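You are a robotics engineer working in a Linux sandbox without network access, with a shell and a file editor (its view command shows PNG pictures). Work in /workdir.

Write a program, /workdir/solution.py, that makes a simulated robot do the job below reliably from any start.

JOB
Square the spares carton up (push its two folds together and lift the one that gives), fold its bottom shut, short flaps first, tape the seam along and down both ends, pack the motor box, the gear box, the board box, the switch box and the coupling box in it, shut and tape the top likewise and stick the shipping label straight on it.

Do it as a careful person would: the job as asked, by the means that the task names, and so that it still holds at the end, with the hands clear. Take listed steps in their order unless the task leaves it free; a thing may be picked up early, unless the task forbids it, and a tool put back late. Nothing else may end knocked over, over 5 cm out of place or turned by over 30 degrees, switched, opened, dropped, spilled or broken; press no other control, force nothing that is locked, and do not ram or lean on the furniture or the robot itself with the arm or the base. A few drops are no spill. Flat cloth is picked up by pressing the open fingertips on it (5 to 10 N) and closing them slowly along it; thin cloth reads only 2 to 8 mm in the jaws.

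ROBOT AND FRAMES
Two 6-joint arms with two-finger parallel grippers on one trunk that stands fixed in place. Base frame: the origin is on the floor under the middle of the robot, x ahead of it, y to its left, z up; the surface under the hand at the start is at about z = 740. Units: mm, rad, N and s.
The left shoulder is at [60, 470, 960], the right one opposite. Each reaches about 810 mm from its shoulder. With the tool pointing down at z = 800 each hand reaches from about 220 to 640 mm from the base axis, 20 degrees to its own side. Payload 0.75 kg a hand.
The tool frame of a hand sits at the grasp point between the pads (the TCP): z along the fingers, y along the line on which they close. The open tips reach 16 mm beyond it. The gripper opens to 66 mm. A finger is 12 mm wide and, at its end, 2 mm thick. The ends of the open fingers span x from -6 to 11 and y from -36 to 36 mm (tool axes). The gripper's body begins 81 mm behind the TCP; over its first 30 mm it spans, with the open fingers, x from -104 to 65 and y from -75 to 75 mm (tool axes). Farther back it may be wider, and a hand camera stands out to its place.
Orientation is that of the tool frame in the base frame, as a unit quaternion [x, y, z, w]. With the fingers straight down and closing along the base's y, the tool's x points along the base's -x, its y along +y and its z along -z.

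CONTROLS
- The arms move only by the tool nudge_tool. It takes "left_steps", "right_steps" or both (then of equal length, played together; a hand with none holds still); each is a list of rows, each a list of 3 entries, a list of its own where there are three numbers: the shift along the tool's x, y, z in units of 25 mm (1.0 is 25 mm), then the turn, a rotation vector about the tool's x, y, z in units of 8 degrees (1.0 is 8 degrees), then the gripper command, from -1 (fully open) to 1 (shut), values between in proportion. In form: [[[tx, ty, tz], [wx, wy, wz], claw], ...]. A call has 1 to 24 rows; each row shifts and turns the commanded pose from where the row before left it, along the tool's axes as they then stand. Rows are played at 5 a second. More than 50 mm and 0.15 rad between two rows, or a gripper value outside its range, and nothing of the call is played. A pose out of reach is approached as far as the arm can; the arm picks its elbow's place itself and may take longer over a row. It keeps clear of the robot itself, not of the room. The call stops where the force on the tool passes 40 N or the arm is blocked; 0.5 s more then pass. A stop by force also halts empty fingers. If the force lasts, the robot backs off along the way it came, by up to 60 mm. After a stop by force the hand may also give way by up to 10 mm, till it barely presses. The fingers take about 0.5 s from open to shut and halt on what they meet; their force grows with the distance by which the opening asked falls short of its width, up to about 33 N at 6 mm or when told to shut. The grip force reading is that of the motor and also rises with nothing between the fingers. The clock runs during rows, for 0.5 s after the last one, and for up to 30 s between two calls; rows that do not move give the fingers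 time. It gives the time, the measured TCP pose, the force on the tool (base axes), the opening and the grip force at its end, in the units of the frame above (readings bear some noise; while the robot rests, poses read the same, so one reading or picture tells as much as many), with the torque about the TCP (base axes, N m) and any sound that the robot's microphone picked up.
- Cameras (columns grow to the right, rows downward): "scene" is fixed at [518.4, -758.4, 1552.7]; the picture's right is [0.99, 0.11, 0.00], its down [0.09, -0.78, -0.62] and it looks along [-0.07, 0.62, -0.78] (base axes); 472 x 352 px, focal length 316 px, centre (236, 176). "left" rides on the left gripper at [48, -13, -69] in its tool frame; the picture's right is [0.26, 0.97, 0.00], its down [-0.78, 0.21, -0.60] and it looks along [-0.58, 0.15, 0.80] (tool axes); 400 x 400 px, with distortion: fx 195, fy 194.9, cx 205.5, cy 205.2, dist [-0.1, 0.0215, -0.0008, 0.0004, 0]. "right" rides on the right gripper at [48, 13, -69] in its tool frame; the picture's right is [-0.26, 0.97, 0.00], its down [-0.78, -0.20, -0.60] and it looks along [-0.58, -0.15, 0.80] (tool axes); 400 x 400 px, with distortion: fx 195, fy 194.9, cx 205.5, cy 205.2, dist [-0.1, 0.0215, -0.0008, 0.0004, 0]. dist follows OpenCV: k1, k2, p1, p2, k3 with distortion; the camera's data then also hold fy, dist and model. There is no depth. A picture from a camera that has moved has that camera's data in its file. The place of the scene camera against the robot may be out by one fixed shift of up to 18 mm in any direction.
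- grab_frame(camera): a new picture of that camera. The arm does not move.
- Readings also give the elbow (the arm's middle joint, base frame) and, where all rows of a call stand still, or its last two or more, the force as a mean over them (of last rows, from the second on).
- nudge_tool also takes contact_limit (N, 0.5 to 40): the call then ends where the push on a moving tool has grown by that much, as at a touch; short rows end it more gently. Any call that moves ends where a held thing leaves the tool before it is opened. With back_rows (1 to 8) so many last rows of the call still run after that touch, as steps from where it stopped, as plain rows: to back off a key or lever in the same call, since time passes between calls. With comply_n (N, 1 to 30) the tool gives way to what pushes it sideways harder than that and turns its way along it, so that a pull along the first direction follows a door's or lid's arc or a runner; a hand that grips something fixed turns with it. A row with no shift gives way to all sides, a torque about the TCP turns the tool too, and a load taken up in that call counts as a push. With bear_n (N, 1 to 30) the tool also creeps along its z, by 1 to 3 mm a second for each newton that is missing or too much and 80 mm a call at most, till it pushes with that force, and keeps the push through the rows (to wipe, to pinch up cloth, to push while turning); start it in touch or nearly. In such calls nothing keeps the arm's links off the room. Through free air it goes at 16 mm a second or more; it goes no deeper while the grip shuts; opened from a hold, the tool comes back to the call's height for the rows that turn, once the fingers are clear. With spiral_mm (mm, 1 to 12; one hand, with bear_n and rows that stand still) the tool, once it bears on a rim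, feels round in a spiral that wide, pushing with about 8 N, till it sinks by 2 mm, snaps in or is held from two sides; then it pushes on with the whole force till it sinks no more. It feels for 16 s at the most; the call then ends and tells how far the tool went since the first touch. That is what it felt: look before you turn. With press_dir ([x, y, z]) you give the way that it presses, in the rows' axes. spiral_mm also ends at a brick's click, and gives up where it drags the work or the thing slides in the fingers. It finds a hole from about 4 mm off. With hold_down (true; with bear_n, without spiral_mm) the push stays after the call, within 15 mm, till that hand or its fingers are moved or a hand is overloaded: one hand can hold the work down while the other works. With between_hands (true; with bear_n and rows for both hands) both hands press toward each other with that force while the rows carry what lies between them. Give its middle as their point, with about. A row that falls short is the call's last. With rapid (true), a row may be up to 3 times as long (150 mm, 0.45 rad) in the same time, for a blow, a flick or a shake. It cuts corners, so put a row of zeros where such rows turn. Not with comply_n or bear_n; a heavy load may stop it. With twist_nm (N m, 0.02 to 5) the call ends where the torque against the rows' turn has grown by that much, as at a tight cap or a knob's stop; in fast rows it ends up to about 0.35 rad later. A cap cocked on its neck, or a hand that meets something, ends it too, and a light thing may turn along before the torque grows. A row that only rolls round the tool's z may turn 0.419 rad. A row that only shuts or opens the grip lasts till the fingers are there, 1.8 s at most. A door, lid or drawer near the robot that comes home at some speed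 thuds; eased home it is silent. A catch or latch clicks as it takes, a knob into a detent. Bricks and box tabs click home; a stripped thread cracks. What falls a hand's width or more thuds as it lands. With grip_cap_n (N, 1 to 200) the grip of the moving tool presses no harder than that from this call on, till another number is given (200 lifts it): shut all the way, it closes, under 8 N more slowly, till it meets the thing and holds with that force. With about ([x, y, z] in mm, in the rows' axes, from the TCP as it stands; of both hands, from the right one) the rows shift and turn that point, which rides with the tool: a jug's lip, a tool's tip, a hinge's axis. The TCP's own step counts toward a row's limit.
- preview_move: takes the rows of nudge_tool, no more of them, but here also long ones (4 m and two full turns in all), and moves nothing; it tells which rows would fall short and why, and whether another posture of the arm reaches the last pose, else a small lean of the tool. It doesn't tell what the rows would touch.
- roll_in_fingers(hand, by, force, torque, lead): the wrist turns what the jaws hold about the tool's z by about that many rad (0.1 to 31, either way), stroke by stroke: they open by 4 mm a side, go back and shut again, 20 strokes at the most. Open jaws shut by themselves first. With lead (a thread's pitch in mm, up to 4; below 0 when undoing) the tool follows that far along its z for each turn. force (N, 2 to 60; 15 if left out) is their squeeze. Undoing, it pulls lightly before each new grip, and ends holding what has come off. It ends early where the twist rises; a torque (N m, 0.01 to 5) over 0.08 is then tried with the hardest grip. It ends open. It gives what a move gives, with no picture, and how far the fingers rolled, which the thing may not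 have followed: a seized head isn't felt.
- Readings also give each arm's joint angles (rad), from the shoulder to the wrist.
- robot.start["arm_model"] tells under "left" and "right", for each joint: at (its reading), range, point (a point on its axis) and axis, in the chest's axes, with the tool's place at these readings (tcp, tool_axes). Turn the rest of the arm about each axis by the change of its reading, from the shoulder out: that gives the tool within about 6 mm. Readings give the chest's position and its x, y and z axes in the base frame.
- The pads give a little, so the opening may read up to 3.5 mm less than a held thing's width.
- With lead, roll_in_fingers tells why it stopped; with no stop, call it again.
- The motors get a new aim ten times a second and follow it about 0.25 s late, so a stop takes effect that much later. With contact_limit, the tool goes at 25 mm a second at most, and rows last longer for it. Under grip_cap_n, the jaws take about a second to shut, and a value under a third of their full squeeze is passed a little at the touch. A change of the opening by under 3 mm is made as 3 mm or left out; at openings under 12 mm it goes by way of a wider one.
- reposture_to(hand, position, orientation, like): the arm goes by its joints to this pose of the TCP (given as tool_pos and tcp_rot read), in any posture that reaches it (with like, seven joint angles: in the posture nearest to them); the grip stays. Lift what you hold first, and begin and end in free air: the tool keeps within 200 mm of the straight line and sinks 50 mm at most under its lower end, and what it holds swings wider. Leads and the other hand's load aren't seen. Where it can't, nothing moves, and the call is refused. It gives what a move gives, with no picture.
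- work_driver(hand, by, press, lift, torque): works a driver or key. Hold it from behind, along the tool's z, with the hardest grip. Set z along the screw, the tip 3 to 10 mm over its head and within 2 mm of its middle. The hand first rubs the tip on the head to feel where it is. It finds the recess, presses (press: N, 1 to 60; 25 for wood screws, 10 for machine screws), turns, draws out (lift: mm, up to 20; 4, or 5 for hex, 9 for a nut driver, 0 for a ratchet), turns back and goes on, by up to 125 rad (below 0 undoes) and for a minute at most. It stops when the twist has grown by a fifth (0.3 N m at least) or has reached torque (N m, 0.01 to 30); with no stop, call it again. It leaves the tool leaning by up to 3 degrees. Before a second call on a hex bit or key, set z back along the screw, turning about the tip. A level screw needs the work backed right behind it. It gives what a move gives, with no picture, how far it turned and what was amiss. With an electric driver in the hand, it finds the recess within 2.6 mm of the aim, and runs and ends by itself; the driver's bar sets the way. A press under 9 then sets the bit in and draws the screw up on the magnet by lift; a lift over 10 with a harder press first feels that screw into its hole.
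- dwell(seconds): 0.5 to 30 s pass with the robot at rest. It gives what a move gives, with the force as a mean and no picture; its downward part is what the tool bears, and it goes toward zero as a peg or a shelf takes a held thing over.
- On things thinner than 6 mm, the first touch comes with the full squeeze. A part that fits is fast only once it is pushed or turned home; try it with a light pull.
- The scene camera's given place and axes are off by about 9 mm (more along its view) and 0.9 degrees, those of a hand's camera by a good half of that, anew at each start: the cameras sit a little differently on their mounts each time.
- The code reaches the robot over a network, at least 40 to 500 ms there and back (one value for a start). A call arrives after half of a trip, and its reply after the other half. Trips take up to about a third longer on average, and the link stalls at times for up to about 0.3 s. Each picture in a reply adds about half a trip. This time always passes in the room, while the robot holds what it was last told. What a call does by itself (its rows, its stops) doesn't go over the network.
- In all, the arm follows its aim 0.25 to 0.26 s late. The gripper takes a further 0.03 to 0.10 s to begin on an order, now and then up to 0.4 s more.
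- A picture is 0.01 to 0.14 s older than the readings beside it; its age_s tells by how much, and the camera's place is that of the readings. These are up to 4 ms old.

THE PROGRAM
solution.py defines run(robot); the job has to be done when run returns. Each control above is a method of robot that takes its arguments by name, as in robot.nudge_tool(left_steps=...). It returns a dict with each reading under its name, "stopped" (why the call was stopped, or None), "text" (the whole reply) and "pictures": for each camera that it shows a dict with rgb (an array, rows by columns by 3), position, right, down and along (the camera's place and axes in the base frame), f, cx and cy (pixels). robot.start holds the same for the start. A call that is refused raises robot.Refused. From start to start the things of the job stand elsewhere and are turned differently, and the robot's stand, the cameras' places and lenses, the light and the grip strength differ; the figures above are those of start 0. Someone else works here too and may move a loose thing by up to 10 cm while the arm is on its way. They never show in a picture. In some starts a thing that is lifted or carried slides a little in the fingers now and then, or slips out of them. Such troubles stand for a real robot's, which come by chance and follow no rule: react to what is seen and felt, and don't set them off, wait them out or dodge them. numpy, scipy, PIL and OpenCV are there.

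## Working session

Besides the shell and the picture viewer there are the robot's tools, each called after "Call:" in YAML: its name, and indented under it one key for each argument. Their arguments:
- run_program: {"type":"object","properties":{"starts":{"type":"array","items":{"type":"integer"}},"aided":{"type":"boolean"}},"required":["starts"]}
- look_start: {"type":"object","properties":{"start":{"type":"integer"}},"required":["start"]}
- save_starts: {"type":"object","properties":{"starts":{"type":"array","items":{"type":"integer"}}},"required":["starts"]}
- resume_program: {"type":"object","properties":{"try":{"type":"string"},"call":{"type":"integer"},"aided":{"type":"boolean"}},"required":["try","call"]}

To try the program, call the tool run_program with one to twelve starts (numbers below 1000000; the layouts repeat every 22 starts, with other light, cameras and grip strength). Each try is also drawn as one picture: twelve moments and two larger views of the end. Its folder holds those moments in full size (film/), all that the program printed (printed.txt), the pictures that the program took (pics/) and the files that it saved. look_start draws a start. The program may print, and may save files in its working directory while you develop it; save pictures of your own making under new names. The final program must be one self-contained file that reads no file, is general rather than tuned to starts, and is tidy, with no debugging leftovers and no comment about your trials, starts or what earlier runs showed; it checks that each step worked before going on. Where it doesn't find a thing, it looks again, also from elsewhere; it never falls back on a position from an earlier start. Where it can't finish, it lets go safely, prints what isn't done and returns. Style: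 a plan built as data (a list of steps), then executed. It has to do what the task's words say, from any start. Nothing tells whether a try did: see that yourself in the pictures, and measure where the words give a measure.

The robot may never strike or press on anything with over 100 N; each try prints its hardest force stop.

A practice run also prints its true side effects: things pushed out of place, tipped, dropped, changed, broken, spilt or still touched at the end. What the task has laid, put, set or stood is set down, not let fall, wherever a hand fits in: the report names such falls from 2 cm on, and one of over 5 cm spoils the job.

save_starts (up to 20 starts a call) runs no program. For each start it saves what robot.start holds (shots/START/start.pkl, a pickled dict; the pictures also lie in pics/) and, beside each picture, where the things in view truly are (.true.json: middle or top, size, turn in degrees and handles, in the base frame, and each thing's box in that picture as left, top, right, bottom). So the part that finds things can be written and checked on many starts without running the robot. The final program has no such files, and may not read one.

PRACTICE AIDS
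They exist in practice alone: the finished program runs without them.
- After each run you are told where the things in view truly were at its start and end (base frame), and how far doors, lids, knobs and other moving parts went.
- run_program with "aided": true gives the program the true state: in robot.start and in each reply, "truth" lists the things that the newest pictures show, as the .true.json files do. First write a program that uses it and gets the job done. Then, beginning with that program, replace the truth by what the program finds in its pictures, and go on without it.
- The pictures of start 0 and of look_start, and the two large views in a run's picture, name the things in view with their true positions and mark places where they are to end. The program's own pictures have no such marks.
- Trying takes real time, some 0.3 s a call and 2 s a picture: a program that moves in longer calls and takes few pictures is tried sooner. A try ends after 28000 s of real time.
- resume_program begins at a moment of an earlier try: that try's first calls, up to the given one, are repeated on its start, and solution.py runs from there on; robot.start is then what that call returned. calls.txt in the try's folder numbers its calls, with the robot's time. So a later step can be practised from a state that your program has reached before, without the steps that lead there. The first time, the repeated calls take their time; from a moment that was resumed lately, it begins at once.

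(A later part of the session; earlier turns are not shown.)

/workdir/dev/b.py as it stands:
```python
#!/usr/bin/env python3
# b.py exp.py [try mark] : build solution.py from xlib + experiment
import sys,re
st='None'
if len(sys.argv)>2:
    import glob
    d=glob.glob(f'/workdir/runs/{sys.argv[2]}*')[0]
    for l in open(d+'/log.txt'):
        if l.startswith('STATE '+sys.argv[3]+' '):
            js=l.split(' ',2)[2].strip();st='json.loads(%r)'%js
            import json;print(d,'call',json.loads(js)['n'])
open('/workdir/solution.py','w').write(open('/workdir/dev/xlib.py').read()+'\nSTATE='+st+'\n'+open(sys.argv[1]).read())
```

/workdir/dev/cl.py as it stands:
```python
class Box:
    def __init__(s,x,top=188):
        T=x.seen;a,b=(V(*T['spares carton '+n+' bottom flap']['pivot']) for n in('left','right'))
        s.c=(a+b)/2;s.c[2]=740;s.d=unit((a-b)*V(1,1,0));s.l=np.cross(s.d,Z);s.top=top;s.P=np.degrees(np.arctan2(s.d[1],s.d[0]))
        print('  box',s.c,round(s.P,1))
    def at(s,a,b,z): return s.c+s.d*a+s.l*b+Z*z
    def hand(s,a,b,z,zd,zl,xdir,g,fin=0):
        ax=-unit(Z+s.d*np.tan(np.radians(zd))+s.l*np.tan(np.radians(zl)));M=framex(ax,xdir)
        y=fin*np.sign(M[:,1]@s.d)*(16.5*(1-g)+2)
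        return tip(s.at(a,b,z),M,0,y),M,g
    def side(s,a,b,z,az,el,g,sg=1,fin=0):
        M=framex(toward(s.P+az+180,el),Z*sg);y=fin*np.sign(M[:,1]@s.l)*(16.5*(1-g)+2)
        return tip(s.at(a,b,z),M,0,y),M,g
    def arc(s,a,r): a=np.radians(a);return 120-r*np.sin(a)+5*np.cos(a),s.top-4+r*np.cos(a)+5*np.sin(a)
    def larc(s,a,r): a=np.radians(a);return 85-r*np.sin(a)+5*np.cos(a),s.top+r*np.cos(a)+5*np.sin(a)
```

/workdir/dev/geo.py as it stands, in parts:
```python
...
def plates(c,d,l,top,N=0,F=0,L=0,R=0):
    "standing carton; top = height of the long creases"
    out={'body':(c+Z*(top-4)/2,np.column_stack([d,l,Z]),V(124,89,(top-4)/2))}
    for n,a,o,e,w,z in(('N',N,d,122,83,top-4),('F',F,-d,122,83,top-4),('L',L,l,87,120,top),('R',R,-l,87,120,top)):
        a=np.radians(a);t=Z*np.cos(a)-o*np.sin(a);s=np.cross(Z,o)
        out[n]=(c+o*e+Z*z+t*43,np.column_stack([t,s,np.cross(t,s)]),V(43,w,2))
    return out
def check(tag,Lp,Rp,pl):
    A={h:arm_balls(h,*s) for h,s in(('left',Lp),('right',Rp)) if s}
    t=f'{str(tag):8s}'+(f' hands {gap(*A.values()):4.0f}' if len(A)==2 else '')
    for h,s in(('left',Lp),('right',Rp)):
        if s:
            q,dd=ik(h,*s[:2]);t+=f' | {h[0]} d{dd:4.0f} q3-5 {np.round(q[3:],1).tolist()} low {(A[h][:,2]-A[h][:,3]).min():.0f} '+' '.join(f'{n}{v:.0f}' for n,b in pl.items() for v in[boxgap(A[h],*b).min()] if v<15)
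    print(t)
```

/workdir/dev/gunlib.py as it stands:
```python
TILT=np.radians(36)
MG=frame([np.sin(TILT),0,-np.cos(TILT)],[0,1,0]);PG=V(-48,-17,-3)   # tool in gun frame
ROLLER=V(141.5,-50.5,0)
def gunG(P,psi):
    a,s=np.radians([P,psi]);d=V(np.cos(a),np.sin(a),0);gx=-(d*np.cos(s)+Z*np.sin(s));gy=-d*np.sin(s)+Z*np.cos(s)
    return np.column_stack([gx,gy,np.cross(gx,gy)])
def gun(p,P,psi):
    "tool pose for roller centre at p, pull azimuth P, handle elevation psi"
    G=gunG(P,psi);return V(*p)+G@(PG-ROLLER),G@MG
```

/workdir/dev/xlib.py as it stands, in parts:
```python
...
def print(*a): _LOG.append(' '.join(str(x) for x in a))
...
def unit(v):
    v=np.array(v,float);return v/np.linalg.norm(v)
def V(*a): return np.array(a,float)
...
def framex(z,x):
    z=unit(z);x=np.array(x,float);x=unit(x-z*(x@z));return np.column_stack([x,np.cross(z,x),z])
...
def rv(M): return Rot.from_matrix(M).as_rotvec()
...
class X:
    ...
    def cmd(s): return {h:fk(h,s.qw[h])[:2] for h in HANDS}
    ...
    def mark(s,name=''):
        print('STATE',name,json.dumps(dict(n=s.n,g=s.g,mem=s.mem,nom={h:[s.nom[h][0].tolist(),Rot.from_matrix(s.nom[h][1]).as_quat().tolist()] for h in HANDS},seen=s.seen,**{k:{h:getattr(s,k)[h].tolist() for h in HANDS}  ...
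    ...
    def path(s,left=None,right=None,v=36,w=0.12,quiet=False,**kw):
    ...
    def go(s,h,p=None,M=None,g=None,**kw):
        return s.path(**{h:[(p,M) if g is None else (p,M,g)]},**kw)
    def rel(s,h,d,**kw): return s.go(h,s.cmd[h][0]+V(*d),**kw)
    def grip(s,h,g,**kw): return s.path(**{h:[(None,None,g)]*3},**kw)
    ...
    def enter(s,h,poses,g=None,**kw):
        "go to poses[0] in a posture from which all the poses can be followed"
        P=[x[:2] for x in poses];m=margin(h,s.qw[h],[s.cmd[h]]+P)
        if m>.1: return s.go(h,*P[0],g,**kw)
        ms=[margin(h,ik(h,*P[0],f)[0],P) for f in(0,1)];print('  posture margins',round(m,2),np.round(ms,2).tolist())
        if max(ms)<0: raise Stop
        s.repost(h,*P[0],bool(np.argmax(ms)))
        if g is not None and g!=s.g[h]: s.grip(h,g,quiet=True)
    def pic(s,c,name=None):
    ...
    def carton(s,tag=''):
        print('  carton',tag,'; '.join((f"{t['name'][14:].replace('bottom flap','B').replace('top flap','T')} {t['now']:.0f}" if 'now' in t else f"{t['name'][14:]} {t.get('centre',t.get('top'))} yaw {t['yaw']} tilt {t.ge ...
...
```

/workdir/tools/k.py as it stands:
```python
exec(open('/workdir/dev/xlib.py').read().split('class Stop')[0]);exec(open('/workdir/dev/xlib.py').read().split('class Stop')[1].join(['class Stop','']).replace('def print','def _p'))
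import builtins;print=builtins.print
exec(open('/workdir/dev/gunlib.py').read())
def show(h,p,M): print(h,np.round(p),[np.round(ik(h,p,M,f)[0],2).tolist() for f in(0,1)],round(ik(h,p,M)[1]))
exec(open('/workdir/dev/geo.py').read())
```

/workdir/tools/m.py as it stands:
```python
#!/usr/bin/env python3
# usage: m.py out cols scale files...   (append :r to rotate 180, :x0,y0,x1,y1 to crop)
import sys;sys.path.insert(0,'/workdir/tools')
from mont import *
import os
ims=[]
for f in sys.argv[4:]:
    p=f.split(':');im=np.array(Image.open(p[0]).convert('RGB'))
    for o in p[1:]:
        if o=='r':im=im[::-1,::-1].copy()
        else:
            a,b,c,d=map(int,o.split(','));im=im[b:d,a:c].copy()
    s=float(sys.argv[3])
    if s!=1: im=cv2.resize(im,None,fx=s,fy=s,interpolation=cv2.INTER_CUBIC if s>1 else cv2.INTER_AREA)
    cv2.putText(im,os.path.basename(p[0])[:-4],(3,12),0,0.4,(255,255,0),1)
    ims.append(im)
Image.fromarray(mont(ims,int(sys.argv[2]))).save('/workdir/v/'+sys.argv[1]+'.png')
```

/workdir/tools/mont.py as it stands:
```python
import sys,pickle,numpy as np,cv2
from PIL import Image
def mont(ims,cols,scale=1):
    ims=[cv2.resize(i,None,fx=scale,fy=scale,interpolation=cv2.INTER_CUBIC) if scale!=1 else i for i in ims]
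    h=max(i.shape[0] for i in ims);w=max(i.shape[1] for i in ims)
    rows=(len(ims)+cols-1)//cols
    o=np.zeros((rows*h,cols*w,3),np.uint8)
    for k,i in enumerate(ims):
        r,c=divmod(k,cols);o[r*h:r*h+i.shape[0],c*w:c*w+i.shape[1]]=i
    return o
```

```bash
cd /workdir
cat dev/cl.py > dev/e17.py; cat >> dev/e17.py <<'E'
def standup(x,c,P):
    t=x.seen['spares carton back bottom flap']
    o=V(*t['pivot']);u=unit(V(*t['axis']));v=V(1,0,0);v=unit(v-u*(u@v));w=np.cross(u,v)
    K=np.column_stack([u,v,w]);a=np.radians(45)
    Mk=framex([np.sin(a),np.cos(a),0],[-1,0,0]);pk=V(-72,-68,0)
    def pose(o,K): return o+K@pk,K@Mk
    P=np.radians(P);d=V(np.cos(P),np.sin(P),0);l=V(np.sin(P),-np.cos(P),0)
    K1=np.column_stack([-d,-Z,l]);o1=c+l*83+Z*186-d*15
    corners=np.array([[i*120,51+j*137,-85+k*87] for i in(-1,1) for j in(-1,1) for k in(-1,1)])
    st=[];r=rv(K1@K.T);m0=o+K@V(0,51,-85);m1=o1+K1@V(0,51,-85)
    for f in np.linspace(0,1,9):
        Kf=Rot.from_rotvec(r*f).as_matrix()@K;of=m0+(m1-m0)*f-Kf@V(0,51,-85);of[2]=740+35-(corners@Kf.T)[:,2].min();st.append(pose(of,Kf))
    st.append(pose(o1,K1))
    x.rel('right',[0,-40,60]);x.go('right',V(400,-420,1050))
    x.path(left=st,v=20,w=.08)
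def lbox(x):
    B=Box(x);t=x.seen['spares carton back bottom flap'];B.d=-unit(V(*t['axis'])*V(1,1,0));B.d*=np.sign(B.d[1]);B.l=np.cross(B.d,Z)
    B.c=V(*t['pivot'])-B.l*85;B.c[2]=740;print('  box',B.c,B.d*100);return B
def main(x):
    standup(x,V(465,-135,740),125);x.pic('scene');x.carton();x.mark('held');B=lbox(x);d,l=B.d,B.l;h='right'
    def F(a,b,ll,r=68,ld=-10):
        u,z=B.arc(a,r);return B.hand(-u,b,z,ld,ll,d,1)
    st=[F(-25,62,-22),F(0,62,-22),F(15,62,-22),F(30,62,-22),F(45,55,-22),F(60,45,-20),F(75,25,-12),F(90,0,-3,62,-5),F(110,0,0,55,0),F(130,0,0,50,0),F(150,0,0,45,0),F(170,0,0,45,0)]
    p,M,g=st[0];x.enter(h,[(p+Z*50,M)]+st,g=g);x.go(h,p,M)
    for i,s in enumerate(st[1:]):
        x.go(h,*s,v=8);x.pic('scene',f's{i}');x.carton(i)
        if i==6: x.mark('f90')
    for i,s in enumerate(st[-2:3:-1]):
        x.go(h,*s,v=12);x.pic('scene');x.carton('back')
    x.mark('f')
E
cat > /tmp/t.py <<'E'
exec(open('tools/k.py').read());exec(open('dev/cl.py').read())
class B_(Box):
    def __init__(s,c,P,top=188):
        s.c=V(*c,740);s.P=P;P=np.radians(P);s.d=V(np.cos(P),np.sin(P),0);s.l=np.cross(s.d,Z);s.top=top
B=B_((471,-138),125);d,l=B.d,B.l
K1=np.column_stack([-d,-Z,l]);a=np.radians(45);Lp=(B.at(0,85,188)+K1@V(-72,-68,0),K1@framex([np.sin(a),np.cos(a),0],[-1,0,0]),1)
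def F(a,b,ll,r=68,ld=-10):
        u,z=B.arc(a,r);return a,B.hand(-u,b,z,ld,ll,d,1)
for a,s in [F(-25,62,-22),F(0,62,-22),F(15,62,-22),F(30,62,-22),F(45,55,-22),F(60,45,-20),F(75,25,-12),F(90,0,-3,62,-5),F(110,0,0,55,0),F(130,0,0,50,0),F(150,0,0,45,0),F(170,0,0,45,0)]:
    check(a,Lp,s,plates(B.c,d,l,188,0,a))
E
python3 /tmp/t.py;python3 dev/b.py dev/e17.py 038 pinched
```

```text
-25      hands  180 | l d 555 q3-5 [-0.2, 0.7, 0.2] low 965 N-5 L-4 | r d 576 q3-5 [0.3, 1.3, 1.2] low 964 F-6
0        hands  151 | l d 555 q3-5 [-0.2, 0.7, 0.2] low 965 N-5 L-4 | r d 572 q3-5 [0.3, 1.3, 1.3] low 965 F-4
15       hands  134 | l d 555 q3-5 [-0.2, 0.7, 0.2] low 965 N-5 L-4 | r d 568 q3-5 [0.2, 1.3, 1.3] low 966 F-6
30       hands  120 | l d 555 q3-5 [-0.2, 0.7, 0.2] low 965 N-5 L-4 | r d 563 q3-5 [0.2, 1.3, 1.3] low 967 F-4
45       hands  113 | l d 555 q3-5 [-0.2, 0.7, 0.2] low 965 N-5 L-4 | r d 551 q3-5 [0.2, 1.2, 1.3] low 969 F-3
60       hands  105 | l d 555 q3-5 [-0.2, 0.7, 0.2] low 965 N-5 L-4 | r d 542 q3-5 [0.2, 1.2, 1.4] low 961 F-1
75       hands   98 | l d 555 q3-5 [-0.2, 0.7, 0.2] low 965 N-5 L-4 | r d 547 q3-5 [0.2, 1.3, 1.4] low 946 F2
90       hands   95 | l d 555 q3-5 [-0.2, 0.7, 0.2] low 965 N-5 L-4 | r d 549 q3-5 [0.1, 1.4, 1.5] low 929 body5 F3 R9
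110      hands   88 | l d 555 q3-5 [-0.2, 0.7, 0.2] low 965 N-5 L-4 | r d 553 q3-5 [0.0, 1.5, 1.5] low 910 body-14 F2 L7 R7
130      hands   97 | l d 555 q3-5 [-0.2, 0.7, 0.2] low 965 N-5 L-4 | r d 550 q3-5 [0.0, 1.4, 1.5] low 896 body-28 F1 L7 R7
150      hands  109 | l d 555 q3-5 [-0.2, 0.7, 0.2] low 965 N-5 L-4 | r d 549 q3-5 [0.0, 1.4, 1.5] low 888 body-36 F-0 L7 R7
170      hands  122 | l d 555 q3-5 [-0.2, 0.7, 0.2] low 965 N-5 L-4 | r d 549 q3-5 [0.0, 1.4, 1.4] low 881 body-29 F-7 L7 R7
/workdir/runs/038_start1 call 36
```

Call:
resume_program:
  try: "038_start1"
  call: 36
  aided: true

```text
start 1: the program ran to its end; ended at 86 s after 43 calls; force stops 0; side effects: sc carton back bottom is still touched; sc carton right bottom is still touched; picture: runs/043_start1/film.png
truly, at the start (base frame, mm): motor box middle [375.0, 85.0, 763.0], turned -87.0 degrees; spares carton inside top [445.0, -125.0, 828.0], turned -90.0 degrees; gear box middle [424.0, 287.0, 756.0], turned 179.0 degrees; board box middle [484.0, 161.0, 751.0], turned 162.0 degrees; switch box middle [553.0, 245.0, 753.0], turned -156.0 degrees; coupling box middle [508.0, 78.0, 755.0], turned 30.0 degrees; shipping label middle [645.0, 175.0, 815.0], turned -90.0 degrees; spares carton left bottom flap middle [400.0, -90.0, 749.0], turned to 0.0 degrees (shut 90.0, open 0.0); spares carton front bottom flap middle [396.0, -125.0, 742.0], turned to 0.0 degrees (shut 90.0, open 0.0); spares carton left wall middle [490.0, -90.0, 749.0], turned to 2.0 degrees (shut 90.0, open 0.0); spares carton back bottom flap middle [396.0, -295.0, 752.0], turned to 0.0 degrees (shut 90.0, open 0.0); spares carton right bottom flap middle [400.0, -330.0, 745.0], turned to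 -0.0 degrees (shut 90.0, open 0.0); spares carton back wall middle [490.0, -295.0, 752.0], turned to 178.0 degrees (shut 90.0, open 0.0); spares carton left top flap middle [580.0, -90.0, 749.0], turned to 0.0 degrees (shut 90.0, open 0.0); spares carton front top flap middle [584.0, -125.0, 742.0], turned to 0.0 degrees (shut 90.0, open 0.0); spares carton right wall middle [490.0, -330.0, 745.0], turned to 2.0 degrees (shut 90.0, open 0.0)
truly, at the end (base frame, mm): spares carton middle [385.0, -42.0, 879.0], turned -52.0 degrees; spares carton right bottom flap middle [543.0, -159.0, 968.0], turned to 1.1 degrees (shut 90.0, open 0.0); spares carton back bottom flap middle [552.0, -87.0, 970.0], turned to 0.6 degrees (shut 90.0, open 0.0); spares carton right wall middle [541.0, -162.0, 878.0], turned to 35.6 degrees (shut 90.0, open 0.0); spares carton front bottom flap middle [387.0, -41.0, 973.0], turned to 0.5 degrees (shut 90.0, open 0.0); spares carton left bottom flap middle [396.0, 32.0, 967.0], turned to 1.2 degrees (shut 90.0, open 0.0); spares carton back wall middle [551.0, -88.0, 876.0], turned to 144.4 degrees (shut 90.0, open 0.0); spares carton right top flap middle [539.0, -164.0, 788.0], turned to -1.2 degrees (shut 90.0, open 0.0); spares carton back top flap middle [548.0, -90.0, 783.0], turned to 1.8 degrees (shut 90.0, open 0.0); spares carton front top flap middle [383.0, -44.0, 785.0], turned to 0.0 degrees (shut 90.0, open 0.0); leaflet middle [899.0, -210.0, 873.0], turned -90.0 degrees; red tape gun middle [524.0, -546.0, 769.0], turned 10.0 degrees
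truly, parts that move: spares carton left bottom flap turns from 90 (shut) to 0 (open) degrees: 0 at the start, 0 to 1.3 on the way, 1.2 at the end; spares carton front bottom flap turns from 90 (shut) to 0 (open) degrees: 0 at the start, 0 to 0.5 on the way, 0.5 at the end; spares carton left wall turns from 90 (shut) to 0 (open) degrees: 2 at the start, 2 to 82 on the way, 35.6 at the end; spares carton back bottom flap turns from 90 (shut) to 0 (open) degrees: 0 at the start, -3.6 to 0.6 on the way, 0.6 at the end; spares carton right bottom flap turns from 90 (shut) to 0 (open) degrees: -0 at the start, -2.7 to 8.9 on the way, 1.1 at the end; spares carton back wall turns from 90 (shut) to 0 (open) degrees: 178 at the start, 76.5 to 178 on the way, 144.4 at the end; spares carton left top flap turns from 90 (shut) to 0 (open) degrees: 0 at the start, 0 to 2.9 on the way, 1.5 at the end; spares carton front top flap turns from 90 (shut) to 0 (open) degrees: 0 at the start, -1.6 to 1.5 on the way, 0 at the end
```

```bash
cd /workdir; dev/p 043 200; cd runs/043*; python3 ../../tools/m.py a 4 1.6 $(for i in s0 s2 s4 s5 s6 s7 s8 s10; do echo $i.png:110,30,330,230; done)
```

```text
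/workdir/runs/043_start1
#37 r at [ 496.  -282.5  982.9] e [4.  1.4 1.1] r [-0.  -0.2  0.2] F [ 1.9  1.4 -4.3] g 0.0 
#38 r at [ 400.9 -420.3 1048.1] e [ 0.9 -0.3 -1.9] r [-0.2  0.4  0.3] F [8.7 2.3 2.7] g 0.0 
#40 l at [ 503.7  -38.3 1002.7] e [3.4 2.4 8.7] r [-0.5 -0.7  0.5] F [ 2.7 -2.5 12. ] g 2.5 
  carton   [386.0, -171.0, 883.0] yaw -55.0 tilt 90; back wall 98; left wall 82; right wall 82
  box [ 464.  -132.5  740. ] 125.1
  box [ 471.6 -142.1  740. ] [-57.7  81.6   0. ]
  posture margins 0.07 [0.07, -0.09]
#42 r at [ 606.4 -240.3 1048.5] e [-1.  -3.3  0.3] r [-0.4 -0.   0.1] F [-14.7  -6.   -5.7] g 0.0 
#43 r at [ 607.9 -239.4  992.5] e [ 0.6 -2.5 -5.6] r [-0.4  0.7 -0.2] F [19.7  7.2  2.9] g 0.0 
#44 r at [ 591.7 -219.2 1002.1] e [ 0.6 -5.3 -4.5] r [-0.5  0.6 -0.5] F [16.5  4.9  1.8] g 0.0 
  carton 0  [386.0, -170.0, 882.0] yaw -55.0 tilt 90; back wall 98; left wall 82; right B 2; right wall 82
#46 r at [ 587.4 -214.6 1001.2] e [  6.6 -15.3  -4.4] r [-0.7  0.2 -1.4] F [19.6  4.   2.7] g 0.0 
  carton 1  [386.0, -170.0, 882.0] yaw -55.0 tilt 90; back wall 98; left wall 82; right B 8; right wall 82
#48 r at [ 582.8 -208.3  995.9] e [ 11.7 -22.7  -4.1] r [-1.1 -0.1 -2.2] F [17.8  1.6  2.4] g 0.0 
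  carton 2  [369.0, -114.0, 882.0] yaw -55.0 tilt 89; back B -2; back T 2; back wall 117; left wall 63; right B 8; right wall 63
#50 r at [ 570.4 -203.2  988.6] e [ 13.6 -25.8  -1.6] r [-1.2 -0.4 -2.6] F [17.4  0.3  2.8] g 0.0 
  carton 3  [369.0, -84.0, 882.0] yaw -55.0 tilt 88; back B -4; back T 4; back wall 127; left wall 53; right B 9; right wall 53
#52 r at [ 554.2 -196.5  976.3] e [ 12.  -23.3  -0.8] r [-0.7 -0.3 -2.5] F [15.4  0.4  2.2] g 0.0 
  carton 4  [372.0, -59.0, 884.0] yaw -55.0 tilt 89; back B -3; back T 4; back wall 136; left T 2; left wall 44; right B 6; right wall 44
#54 r at [ 536.8 -196.4  965.6] e [ 13.8 -19.2   3.8] r [-0.1 -0.7 -2.6] F [ -7.7 -12.    2.5] g 0.0 
  carton 5  [373.0, -55.0, 884.0] yaw -54.0 tilt 89; back B -2; back T 3; back wall 138; left T 2; left wall 42; right B 5; right wall 42
#56 r at [ 512.  -200.1  943.8] e [ 6.8 -9.1 -1.1] r [-0.4 -0.2 -1. ] F [-10.6 -10.1  -0.2] g 0.0 
  carton 6  [375.0, -50.0, 885.0] yaw -54.0 tilt 90; back T 2; back wall 140; left T 3; left wall 40; right B 3; right wall 40
#58 r at [ 516.9 -201.5  937.8] e [ 6.9 -5.1 11.9] r [ 0.9 -0.9 -0.7] F [-10.5  -9.4   9.6] g 0.0 
  carton 7  [377.0, -48.0, 883.0] yaw -53.0 tilt 90; back T 6; back wall 142; left wall 38; right B 3; right T -3; right wall 38
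#60 r at [ 521.  -201.2  934.8] e [ 4.   5.  23.1] r [ 1.8 -2.2  0.3] F [ 3.3  3.  24.5] g 0.0 
  carton 8  [379.0, -49.0, 880.0] yaw -52.0 tilt 89; back T 11; back wall 141; left wall 39; right B 4; right T -7; right wall 39
#62 r at [ 524.5 -201.9  934.1] e [-0.9 16.3 30.5] r [ 2.5 -2.8  1.3] F [-9.8 -1.6 25. ] g 0.0 
  carton 9  [380.0, -50.0, 880.0] yaw -52.0 tilt 89; back T 13; back wall 140; left wall 40; right B 2; right T -8; right wall 40
#64 r at [ 528.7 -203.9  932.6] e [-4.8 25.8 36.1] r [ 3.1 -3.2  2.7] F [-11.   -0.3  27.5] g 0.0 
  carton 10  [383.0, -51.0, 880.0] yaw -52.0 tilt 89; back T 15; back wall 140; front T -2; left wall 40; right T -9; right wall 40
#66 r at [ 526.2 -206.6  933.6] e [ 0.8 11.5 30.1] r [ 2.6 -2.9  0.9] F [ 3.8  3.8 18.1] g 0.0 
  carton back  [383.0, -51.0, 880.0] yaw -52.0 tilt 89; back T 15; back wall 139; left wall 41; right B -3; right T -9; right wall 41
#68 r at [ 522.8 -205.6  934.9] e [ 5.8  0.6 23.2] r [ 1.5 -2.3 -0.4] F [-8.3 -6.2  6.3] g 0.0 
  carton back  [381.0, -52.0, 880.0] yaw -53.0 tilt 89; back T 13; back wall 139; left wall 41; right T -8; right wall 41
#70 r at [ 518.4 -205.9  938.2] e [ 8.3 -9.4 12.3] r [ 0.4 -1.4 -1.3] F [-9.  -9.  -0.9] g 0.0 
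  carton back  [379.0, -52.0, 883.0] yaw -54.0 tilt 90; back T 8; back wall 138; left T 2; left wall 42; right B 2; right T -4; right wall 42
#72 r at [ 510.  -199.7  938.9] e [ 4.8 -8.6 -6. ] r [-0.8  0.5 -1. ] F [15.5  6.8 -0.6] g 0.0 
  carton back  [380.0, -49.0, 878.0] yaw -55.0 tilt 90; back T 3; back wall 140; left wall 40; right B 2; right wall 40
#74 r at [ 525.3 -184.8  953.2] e [ 2.3 -7.7 -8.7] r [-1.   1.  -0.6] F [14.6  7.2 -1.3] g 0.0 
  carton back  [383.0, -43.0, 878.0] yaw -52.0 tilt 91; back wall 144; left wall 36; right B 2; right wall 36
#76 r at [ 540.9 -179.4  969.4] e [-1.3 -6.1 -7.8] r [-0.7  1.3 -0.1] F [ 7.3  3.6 -1.5] g 0.0 
  carton back  [384.0, -42.0, 879.0] yaw -52.0 tilt 91; back wall 144; left wall 36; right wall 36
#78 r at [ 558.6 -182.3  984.7] e [ 1.8 -4.8 -5.6] r [-0.6  0.9 -0.3] F [-13.8  -7.6  -3.4] g 0.0 
  carton back  [385.0, -42.0, 879.0] yaw -52.0 tilt 91; back T 2; back wall 144; right wall 36
```

```bash
cd /workdir; cat >> dev/cl.py <<'E'
    def pinch(s,n,a,b,lean,sx,g,r=70,dz=0):
        "pinch flap n at fold angle a; b along crease (l for short, d for long flaps); lean toward +b; tool x toward sx*b"
        o,e,z,t={'N':(s.d,122,s.top-4,s.l),'F':(-s.d,122,s.top-4,s.l),'L':(s.l,87,s.top,s.d),'R':(-s.l,87,s.top,s.d)}[n]
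        a,k=np.radians([a,lean]);up=Z*np.cos(a)-o*np.sin(a)
        return s.c+o*e+Z*(z+dz)+t*b+up*r,framex(-(up*np.cos(k)+t*np.sin(k)),t*sx),g
def lbox(x):
    B=Box(x);t=x.seen['spares carton back bottom flap'];B.d=-unit(V(*t['axis'])*V(1,1,0));B.d*=np.sign(B.d[1]);B.l=np.cross(B.d,Z)
    B.c=V(*t['pivot'])-B.l*85;B.c[2]=740;print('  box',B.c,B.d*100);return B
def mkbox(c,P,top=188):
    s=Box.__new__(Box);s.c=V(*c,740);s.P=P;P=np.radians(P);s.d=V(np.cos(P),np.sin(P),0);s.l=np.cross(s.d,Z);s.top=top;return s
E
echo "exec(open('/workdir/dev/cl.py').read())" >> tools/k.py
cat > /tmp/t.py <<'E'
exec(open('tools/k.py').read())
B=mkbox((471,-142),125);d,l=B.d,B.l
Lp=B.pinch('L',0,72,45,1,1)
for sx,b,lean in((-1,25,-20),(1,30,-10),(-1,10,-15)):
  print(sx,b,lean)
  for a in (0,20,40,50,60):
    check(a,Lp,B.pinch('F',a,b,lean,sx,1),plates(B.c,d,l,188,0,a))
E
python3 /tmp/t.py; grep 'STATE held' runs/043*/log.txt | python3 -c "
import sys,json;s=json.loads(sys.stdin.read().split(' ',2)[2])
for k,v in s['seen'].items():
  if 'bottom' in k: print(k,v)"
```

```text
-1 25 -20
0        hands  137 | l d 558 q3-5 [-0.1, 0.7, 0.2] low 964 N-3 L-3 | r d 538 q3-5 [0.1, 1.2, -0.2] low 972 F-3
20       hands   93 | l d 558 q3-5 [-0.1, 0.7, 0.2] low 964 N-3 L-3 | r d 524 q3-5 [-0.4, 1.1, 0.0] low 973 F-3
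40       hands   49 | l d 558 q3-5 [-0.1, 0.7, 0.2] low 964 N-3 L-3 | r d 514 q3-5 [-0.8, 1.1, 0.3] low 963 F-3
50       hands   24 | l d 558 q3-5 [-0.1, 0.7, 0.2] low 964 N-3 L-3 | r d 510 q3-5 [-1.0, 1.2, 0.4] low 956 F-3
60       hands   -4 | l d 558 q3-5 [-0.1, 0.7, 0.2] low 964 N-3 L-3 | r d 508 q3-5 [-1.2, 1.3, 0.5] low 931 body7 F-3 L-5
1 30 -10
0        hands  127 | l d 558 q3-5 [-0.1, 0.7, 0.2] low 964 N-3 L-3 | r d 576 q3-5 [0.0, 1.5, 3.0] low 965 F-3
20       hands   85 | l d 558 q3-5 [-0.1, 0.7, 0.2] low 964 N-3 L-3 | r d 563 q3-5 [-0.3, 1.4, -3.1] low 966 F-3
40       hands   45 | l d 558 q3-5 [-0.1, 0.7, 0.2] low 964 N-3 L-3 | r d 553 q3-5 [-0.7, 1.4, -2.9] low 964 F-3 R10
50       hands   20 | l d 558 q3-5 [-0.1, 0.7, 0.2] low 964 N-3 L-3 | r d 550 q3-5 [-0.9, 1.4, -2.9] low 956 F-3 L13 R-6
60       hands   -5 | l d 558 q3-5 [-0.1, 0.7, 0.2] low 964 N-3 L-3 | r d 548 q3-5 [-1.1, 1.5, -2.8] low 934 body10 F-3 L6 R-11
-1 10 -15
0        hands  140 | l d 558 q3-5 [-0.1, 0.7, 0.2] low 964 N-3 L-3 | r d 541 q3-5 [0.0, 1.3, -0.2] low 972 F-3
20       hands   95 | l d 558 q3-5 [-0.1, 0.7, 0.2] low 964 N-3 L-3 | r d 527 q3-5 [-0.4, 1.2, 0.0] low 973 F-3
40       hands   54 | l d 558 q3-5 [-0.1, 0.7, 0.2] low 964 N-3 L-3 | r d 517 q3-5 [-0.8, 1.2, 0.3] low 963 F-3 R14
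50       hands   26 | l d 558 q3-5 [-0.1, 0.7, 0.2] low 964 N-3 L-3 | r d 514 q3-5 [-0.9, 1.3, 0.4] low 956 F-3 R14
60       hands    1 | l d 558 q3-5 [-0.1, 0.7, 0.2] low 964 N-3 L-3 | r d 512 q3-5 [-1.1, 1.4, 0.5] low 932 body8 F-3 L-2 R14
spares carton left bottom flap {'name': 'spares carton left bottom flap', 'centre': [396.0, -36.0, 979.0], 'handles': [[421.0, -26.0, 1014.0]], 'moves': 'turns', 'axis': [0.89, 0.46, 0.0], 'pivot': [394.0, -33.0, 936.0], 'now': 1.3, 'shut_open': [90.0, 0.0]}
spares carton front bottom flap {'name': 'spares carton front bottom flap', 'centre': [388.0, -175.0, 976.0], 'handles': [[367.0, -145.0, 1013.0]], 'moves': 'turns', 'axis': [-0.58, 0.82, 0.05], 'pivot': [387.0, -173.0, 933.0], 'now': 0.5, 'shut_open': [90.0, 0.0]}
spares carton back bottom flap {'name': 'spares carton back bottom flap', 'centre': [542.0, -95.0, 976.0], 'handles': [[566.0, -128.0, 1009.0]], 'moves': 'turns', 'axis': [0.58, -0.82, -0.05], 'pivot': [541.0, -93.0, 933.0], 'now': -0.1, 'shut_open': [90.0, 0.0]}
spares carton right bottom flap {'name': 'spares carton right bottom flap', 'centre': [535.0, -234.0, 966.0], 'handles': [[512.0, -249.0, 1000.0]], 'moves': 'turns', 'axis': [-0.89, -0.46, 0.0], 'pivot': [534.0, -232.0, 923.0], 'now': -0.0, 'shut_open': [90.0, 0.0]}
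```

```bash
cd /workdir; cat dev/cl.py > dev/e18.py; cat >> dev/e18.py <<'E'
def main(x):
    x.rel('left',[0,0,-10],v=5);x.pic('scene');x.carton();B=lbox(x);d,l=B.d,B.l;h='right'
    t=x.seen['spares carton right bottom flap'];f=V(*t['pivot']);print(f,B.at(-120,0,184))
    st=[B.pinch('F',a,20,-17,-1,1,dz=dz) for a,dz in((0,-4),(0,-16),(10,-18),(22,-18),(35,-16),(50,-14))]
    p,M,g=B.pinch('F',0,20,-17,-1,-1);p=p+(f-B.at(-120,0,184))*V(1,1,0)
    x.enter(h,[(p-M[:,2]*50,M)]+st,g=-1);x.go(h,p,M,v=15);x.grip(h,1);x.pic('scene');x.carton('pinched')
    for i,s in enumerate(st):
        x.go(h,*s,v=6,w=.06);x.pic('scene',f's{i}');x.carton(i)
    x.mark('f50')
    x.grip(h,0);x.rel(h,-x.cmd[h][1][:,2]*30+Z*40,v=15);x.pic('scene');x.carton('rel');x.mark('frel')
    def F(a,b,ll,r=68,ld=-10):
        u,z=B.arc(a,r);return B.hand(-u,b,z,ld,ll,d,1)
    st=[F(10,20,-15),F(30,20,-15),F(50,20,-15),F(70,10,-10),F(90,0,-3,62,-5),F(110,0,0,55,0),F(130,0,0,50,0),F(150,0,0,45,0),F(170,0,0,45,0)]
    p,M,g=st[0];x.enter(h,[(p+Z*40,M)]+st,g=g);x.go(h,p,M)
    for i,s in enumerate(st[1:]):
        x.go(h,*s,v=8);x.pic('scene',f't{i}');x.carton(i)
        if i==3: x.mark('f90')
    for i,s in enumerate(st[-2:0:-1]):
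        x.go(h,*s,v=12);x.pic('scene');x.carton('back')
    x.mark('f')
E
python3 dev/b.py dev/e18.py 043 held
```

```text
/workdir/runs/043_start1 call 41
```

Call:
resume_program:
  try: "043_start1"
  call: 41
  aided: true

```text
start 1: the program ran to its end; ended at 102 s after 53 calls; force stops 0; side effects: sc carton back bottom is still touched; picture: runs/044_start1/film.png
truly, at the start (base frame, mm): motor box middle [375.0, 85.0, 763.0], turned -87.0 degrees; spares carton inside top [445.0, -125.0, 828.0], turned -90.0 degrees; gear box middle [424.0, 287.0, 756.0], turned 179.0 degrees; board box middle [484.0, 161.0, 751.0], turned 162.0 degrees; switch box middle [553.0, 245.0, 753.0], turned -156.0 degrees; coupling box middle [508.0, 78.0, 755.0], turned 30.0 degrees; shipping label middle [645.0, 175.0, 815.0], turned -90.0 degrees; spares carton left bottom flap middle [400.0, -90.0, 749.0], turned to 0.0 degrees (shut 90.0, open 0.0); spares carton front bottom flap middle [396.0, -125.0, 742.0], turned to 0.0 degrees (shut 90.0, open 0.0); spares carton left wall middle [490.0, -90.0, 749.0], turned to 2.0 degrees (shut 90.0, open 0.0); spares carton back bottom flap middle [396.0, -295.0, 752.0], turned to 0.0 degrees (shut 90.0, open 0.0); spares carton right bottom flap middle [400.0, -330.0, 745.0], turned to -0.0 degrees (shut 90.0, open 0.0); spares carton back wall middle [490.0, -295.0, 752.0], turned to 178.0 degrees (shut 90.0, open 0.0); spares carton left top flap middle [580.0, -90.0, 749.0], turned to 0.0 degrees (shut 90.0, open 0.0); spares carton front top flap middle [584.0, -125.0, 742.0], turned to 0.0 degrees (shut 90.0, open 0.0); spares carton right wall middle [490.0, -330.0, 745.0], turned to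 2.0 degrees (shut 90.0, open 0.0)
truly, at the end (base frame, mm): spares carton middle [406.0, -198.0, 876.0], turned -56.0 degrees; spares carton inside top [477.0, -149.0, 921.0], turned -56.0 degrees; spares carton back bottom flap middle [545.0, -95.0, 970.0], turned to -0.2 degrees (shut 90.0, open 0.0); spares carton right bottom flap middle [519.0, -213.0, 929.0], turned to 82.5 degrees (shut 90.0, open 0.0); spares carton left bottom flap middle [406.0, -46.0, 966.0], turned to -0.7 degrees (shut 90.0, open 0.0); spares carton right wall middle [544.0, -247.0, 876.0], turned to 92.1 degrees (shut 90.0, open 0.0); spares carton back wall middle [545.0, -95.0, 876.0], turned to 87.9 degrees (shut 90.0, open 0.0); spares carton front bottom flap middle [406.0, -198.0, 970.0], turned to 0.5 degrees (shut 90.0, open 0.0); spares carton left wall middle [406.0, -46.0, 876.0], turned to 92.1 degrees (shut 90.0, open 0.0); spares carton right top flap middle [544.0, -247.0, 787.0], turned to -0.0 degrees (shut 90.0, open 0.0); spares carton back top flap middle [545.0, -95.0, 783.0], turned to 0.5 degrees (shut 90.0, open 0.0); spares carton left top flap middle [406.0, -46.0, 787.0], turned to 0.0 degrees (shut 90.0, open 0.0); spares carton front top flap middle [406.0, -198.0, 783.0], turned to 1.2 degrees (shut 90.0, open 0.0); leaflet middle [899.0, -210.0, 873.0], turned -90.0 degrees; red tape gun middle [524.0, -546.0, 769.0], turned 10.0 degrees
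truly, parts that move: spares carton left bottom flap turns from 90 (shut) to 0 (open) degrees: 0 at the start, -0.7 to 1.4 on the way, -0.7 at the end; spares carton front bottom flap turns from 90 (shut) to 0 (open) degrees: 0 at the start, 0 to 0.5 on the way, 0.5 at the end; spares carton left wall turns from 90 (shut) to 0 (open) degrees: 2 at the start, 2 to 93.4 on the way, 92.1 at the end; spares carton back bottom flap turns from 90 (shut) to 0 (open) degrees: 0 at the start, -4.9 to 0 on the way, -0.2 at the end; spares carton right bottom flap turns from 90 (shut) to 0 (open) degrees: -0 at the start, -0 to 141.4 on the way, 82.5 at the end; spares carton back wall turns from 90 (shut) to 0 (open) degrees: 178 at the start, 76.5 to 178 on the way, 87.9 at the end; spares carton left top flap turns from 90 (shut) to 0 (open) degrees: 0 at the start, 0 to 0 on the way, 0 at the end; spares carton front top flap turns from 90 (shut) to 0 (open) degrees: 0 at the start, -1 to 6.1 on the way, 1.2 at the end
```

```bash
cd /workdir; dev/p 044 200; cd runs/044*; python3 ../../tools/m.py a 4 1.6 $(for i in s0 s3 s5 t0 t2 t3 t5 t7; do echo $i.png:110,30,330,230; done)
```

```text
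/workdir/runs/044_start1
#42 l at [ 504.1  -38.2 1002.2] e [ 3.9  2.5 18.2] r [-1.3 -0.8  0.4] F [ 0.9  1.2 18.3] g 2.5 
  carton   [386.0, -170.0, 883.0] yaw -55.0 tilt 90; back wall 98; left wall 82; right wall 82
  box [ 464.5 -132.5  740. ] 124.9
  box [ 472.2 -141.5  740. ] [-57.1  82.1   0. ]
[ 534. -232.  923.] [ 540.7 -240.   924. ]
#44 r at [ 539.3 -229.4 1041.8] e [-0.3  1.1  0. ] r [ 0.  -0.   0.2] F [-11.1  -5.7  -3.8] g 65.9 
#45 r at [ 551.1 -222.   992.3] e [-0.5  0.2 -1.7] r [0.1 0.6 0.2] F [ 0.3 -0.3  3.6] g 65.9 
#46 r at [ 552.5 -224.4  988.9] e [ 0.9 -2.2 -5.1] r [-0.4  0.8  0.1] F [-0.9 -1.4  1.5] g 4.0 
  carton pinched  [386.0, -170.0, 882.0] yaw -55.0 tilt 90; back wall 98; left wall 82; right B 2; right wall 82
#48 r at [ 557.9 -229.4  988.2] e [-0.4  0.9 -1.8] r [ 0.1  0.7 -0.1] F [-11.5  -4.2  -0.9] g 2.6 
  carton 0  [397.0, -187.0, 882.0] yaw -55.0 tilt 90; back wall 92; left wall 88; right B 2; right wall 88
#50 r at [ 561.8 -228.4  987.8] e [3.5 1.9 9.8] r [ 0.9 -0.9 -0.2] F [ 5.2  3.  14.6] g 2.5 
  carton 1  [400.0, -186.0, 882.0] yaw -54.0 tilt 90; back T 3; back wall 92; left wall 88; right B 2; right wall 88
#52 r at [ 554.  -220.2  988.5] e [ 2.6  0.1 13.6] r [ 1.2 -1.2 -0.3] F [10.8  4.8  7.5] g 2.5 
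  carton 2  [400.0, -187.0, 882.0] yaw -55.0 tilt 90; back T 2; back wall 91; left wall 89; right B 11; right wall 89
#54 r at [ 547.5 -209.   985.4] e [ 4.2 -0.3 14.4] r [ 1.2 -1.1 -0.2] F [-0.3 -1.3  8.1] g 2.5 
  carton 3  [400.0, -187.0, 882.0] yaw -55.0 tilt 90; back T 2; back wall 91; left wall 89; right B 22; right wall 89
#56 r at [ 539.3 -196.3  976.1] e [ 4.   1.1 10.8] r [ 0.1 -1.2  0.2] F [-3.2 -4.5  9.2] g 2.5 
  carton 4  [400.0, -186.0, 882.0] yaw -55.0 tilt 90; back T 2; back wall 92; left wall 88; right B 38; right wall 88
#58 r at [ 531.7 -186.8  964.9] e [ 4.1 -0.5  9.9] r [ 0.  -1.1  0.4] F [ 1.9 -1.5  9. ] g 2.4 
  carton 5  [400.0, -186.0, 882.0] yaw -55.0 tilt 90; back T 2; back wall 91; left wall 89; right B 53; right wall 89
#60 r at [ 532.1 -188.3  965.8] e [ 4.5 -2.1 10.8] r [-0.3 -1.3  0.2] F [-0.9 -3.   0.7] g 33.5 
#61 r at [ 509.8 -171.3 1012.9] e [ 1.9  1.9 -0.5] r [0.2 0.5 0.3] F [ 1.   0.9 -4.8] g 33.4 
  carton rel  [395.0, -182.0, 876.0] yaw -55.0 tilt 90; back wall 95; front T 2; left wall 85; right B 25; right wall 85
#63 r at [ 553.8 -227.5 1047. ] e [ 2.5 -0.  -0.1] r [-0.   0.1  0.1] F [17.5  7.   5.2] g 0.0 
#64 r at [ 554.  -226.3 1006.5] e [ 2.6  1.2 -0.6] r [0.2 0.3 0.4] F [16.3  8.6  2.8] g 0.0 
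#65 r at [ 542.  -212.1 1000.9] e [ 3.7 -3.3  0.2] r [-0.3 -0.1 -0.2] F [16.4  5.7  2.7] g 0.0 
  carton 0  [395.0, -182.0, 876.0] yaw -55.0 tilt 90; back wall 95; front T 2; left wall 85; right B 31; right wall 85
#67 r at [ 538.5 -207.2  993.3] e [ 11.1 -14.1   6.5] r [-0.4 -0.6 -1.3] F [15.5  1.7  4.3] g 0.0 
  carton 1  [395.0, -182.0, 876.0] yaw -55.0 tilt 90; back wall 95; front T 2; left wall 85; right B 38; right wall 85
#69 r at [ 525.9 -200.6  978.3] e [ 13.2 -13.5  10.8] r [ 0.4 -1.4 -1.8] F [-1.7 -5.7  9.4] g 0.0 
  carton 2  [392.0, -184.0, 876.0] yaw -55.0 tilt 90; back B -3; back T -2; back wall 95; front T 4; left wall 85; right B 54; right wall 85
#71 r at [ 521.7 -197.5  972.1] e [16.3 -6.7 27.2] r [ 2.  -3.6 -1.2] F [-3.9 -5.9 15.2] g 0.0 
  carton 3  [390.0, -185.0, 876.0] yaw -55.0 tilt 90; back B -4; back T -3; back wall 95; front T 6; left wall 85; right B 61; right wall 85
#73 r at [ 522.  -194.   969.5] e [11.8  2.2 43.6] r [ 3.  -4.7 -0. ] F [-14.4 -10.3  24.4] g 0.0 
  carton 4  [391.0, -184.0, 876.0] yaw -55.0 tilt 90; back B -5; back T -2; back wall 95; front T 5; left wall 85; right B 65; right wall 85
#75 r at [ 517.9 -201.4  914.5] e [0.9 4.6 2.8] r [ 0.4 -0.4  0.8] F [-3.1 -0.5  5.2] g 0.0 
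  carton 5  [398.0, -192.0, 876.0] yaw -56.0 tilt 90; back wall 91; front T 3; left wall 89; right B 124; right wall 89
#77 r at [ 521.4 -205.7  907.2] e [-4.  12.3  3.7] r [ 0.4 -0.2  1.4] F [-4.4  2.2  7. ] g 0.0 
  carton 6  [400.0, -192.0, 876.0] yaw -56.0 tilt 90; back wall 91; front T 2; left wall 89; right B 132; right wall 89
#79 r at [ 526.5 -213.3  899.2] e [-6.9 16.3  2.7] r [0.5 0.3 1.6] F [-6.   1.9  5.9] g 0.0 
  carton 7  [408.0, -201.0, 876.0] yaw -56.0 tilt 90; back wall 87; left wall 93; right B 141; right wall 93
#81 r at [ 523.9 -214.4  904.5] e [-1.4  3.6  1. ] r [-0.   0.4  0.5] F [ 8.   4.8 -1.9] g 0.0 
  carton back  [407.0, -201.0, 876.0] yaw -56.0 tilt 90; back wall 87; left wall 93; right B 137; right wall 93
#83 r at [ 518.  -203.7  915.5] e [1.  2.2 3.8] r [-0.1 -0.1  0.5] F [ 2.  -0.3 -3.2] g 0.0 
  carton back  [406.0, -199.0, 876.0] yaw -56.0 tilt 90; back wall 88; left wall 92; right B 120; right wall 92
#85 r at [ 513.6 -195.8  929.2] e [3.3 0.4 3.3] r [-0.2 -0.4  0.3] F [ 2.   1.1 -4.2] g 0.0 
  carton back  [406.0, -199.0, 876.0] yaw -56.0 tilt 90; back wall 88; left wall 92; right B 104; right wall 92
#87 r at [ 508.5 -190.4  945.6] e [3.1 0.4 0.7] r [-0.1  0.1  0.2] F [13.8  8.4  0.4] g 0.0 
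  carton back  [406.0, -198.0, 876.0] yaw -56.0 tilt 90; back wall 88; left wall 92; right B 88; right wall 92
#89 r at [ 514.1 -185.8  967.4] e [ 1.3  1.3 -0. ] r [0.  0.3 0.1] F [13.   8.1  1.8] g 0.0 
  carton back  [406.0, -198.0, 876.0] yaw -56.0 tilt 90; back wall 88; left wall 92; right B 87; right wall 92
#91 r at [ 527.6 -191.9  987. ] e [0.2 1.1 0.2] r [0.1 0.4 0.5] F [ 9.7  6.6 -0.7] g 0.0 
  carton back  [406.0, -198.0, 876.0] yaw -56.0 tilt 90; back wall 88; left wall 92; right B 85; right wall 92
#93 r at [ 540.5 -206.7 1001.7] e [2.2 2.1 1.1] r [0.1 0.  0.6] F [-12.9  -5.6  -3.9] g 0.0 
  carton back  [406.0, -198.0, 876.0] yaw -56.0 tilt 90; back wall 88; left wall 92; right B 83; right wall 92
```

View /workdir/v/a.png

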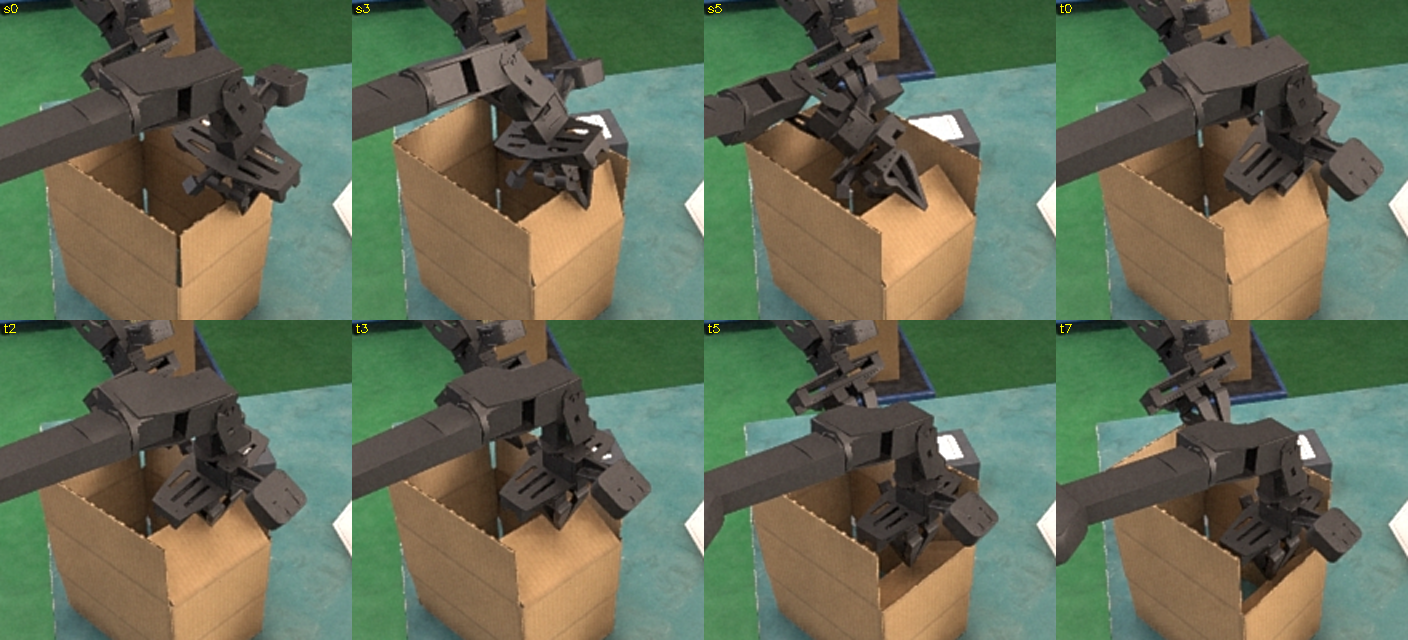

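```bash
cd /workdir
cat dev/cl.py > dev/e19.py; cat >> dev/e19.py <<'E'
def main(x):
    x.grip('left',-.5,quiet=True);x.rel('left',-x.cmd['left'][1][:,2]*70);x.rel('left',[0,130,0]);x.pic('scene');x.carton();B=Box(x);d,l=B.d,B.l;h='right'
    st=[B.pinch('N',a,0,-22,-1,1,dz=dz) for a,dz in((0,0),(0,-10),(22,-10),(50,-8))]
    p,M,g=st[0];x.rel(h,[0,0,60])
    x.enter(h,[(p-M[:,2]*45,M)]+st,g=-1);x.go(h,p,M,v=15);x.grip(h,1)
    for i,s in enumerate(st[1:]):
        x.go(h,*s,v=6,w=.06);x.pic('scene',f's{i}');x.carton(i)
    x.grip(h,0);x.rel(h,-x.cmd[h][1][:,2]*30+Z*40,v=15);x.pic('scene');x.carton('rel');x.mark('nrel');B=Box(x)
    def N(a,b,ll,r=68,ld=-5):
        u,z=B.arc(a,r);return B.hand(u,b,z,ld,ll,d,1)
    st=[N(15,0,-20),N(45,0,-18),N(70,0,-12),N(100,0,-3,62)]
    p,M,g=st[0];x.enter(h,[(p+Z*20,M)]+st,g=g);x.go(h,p,M)
    x.path(right=st[1:3],v=8);x.pic('scene');x.carton(70)
    for i in range(4):
        x.path(right=st[2:],v=8)
        if i==3: x.r.dwell(seconds=20);x.n+=1
        x.pic('scene',f't{i}');x.carton(i)
        x.path(right=[st[2],N(40,0,-18,75)],v=12);x.pic('scene');x.carton('rel')
    x.mark('n')
E
python3 dev/b.py dev/e19.py 044 f
```

```text
/workdir/runs/044_start1 call 94
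```

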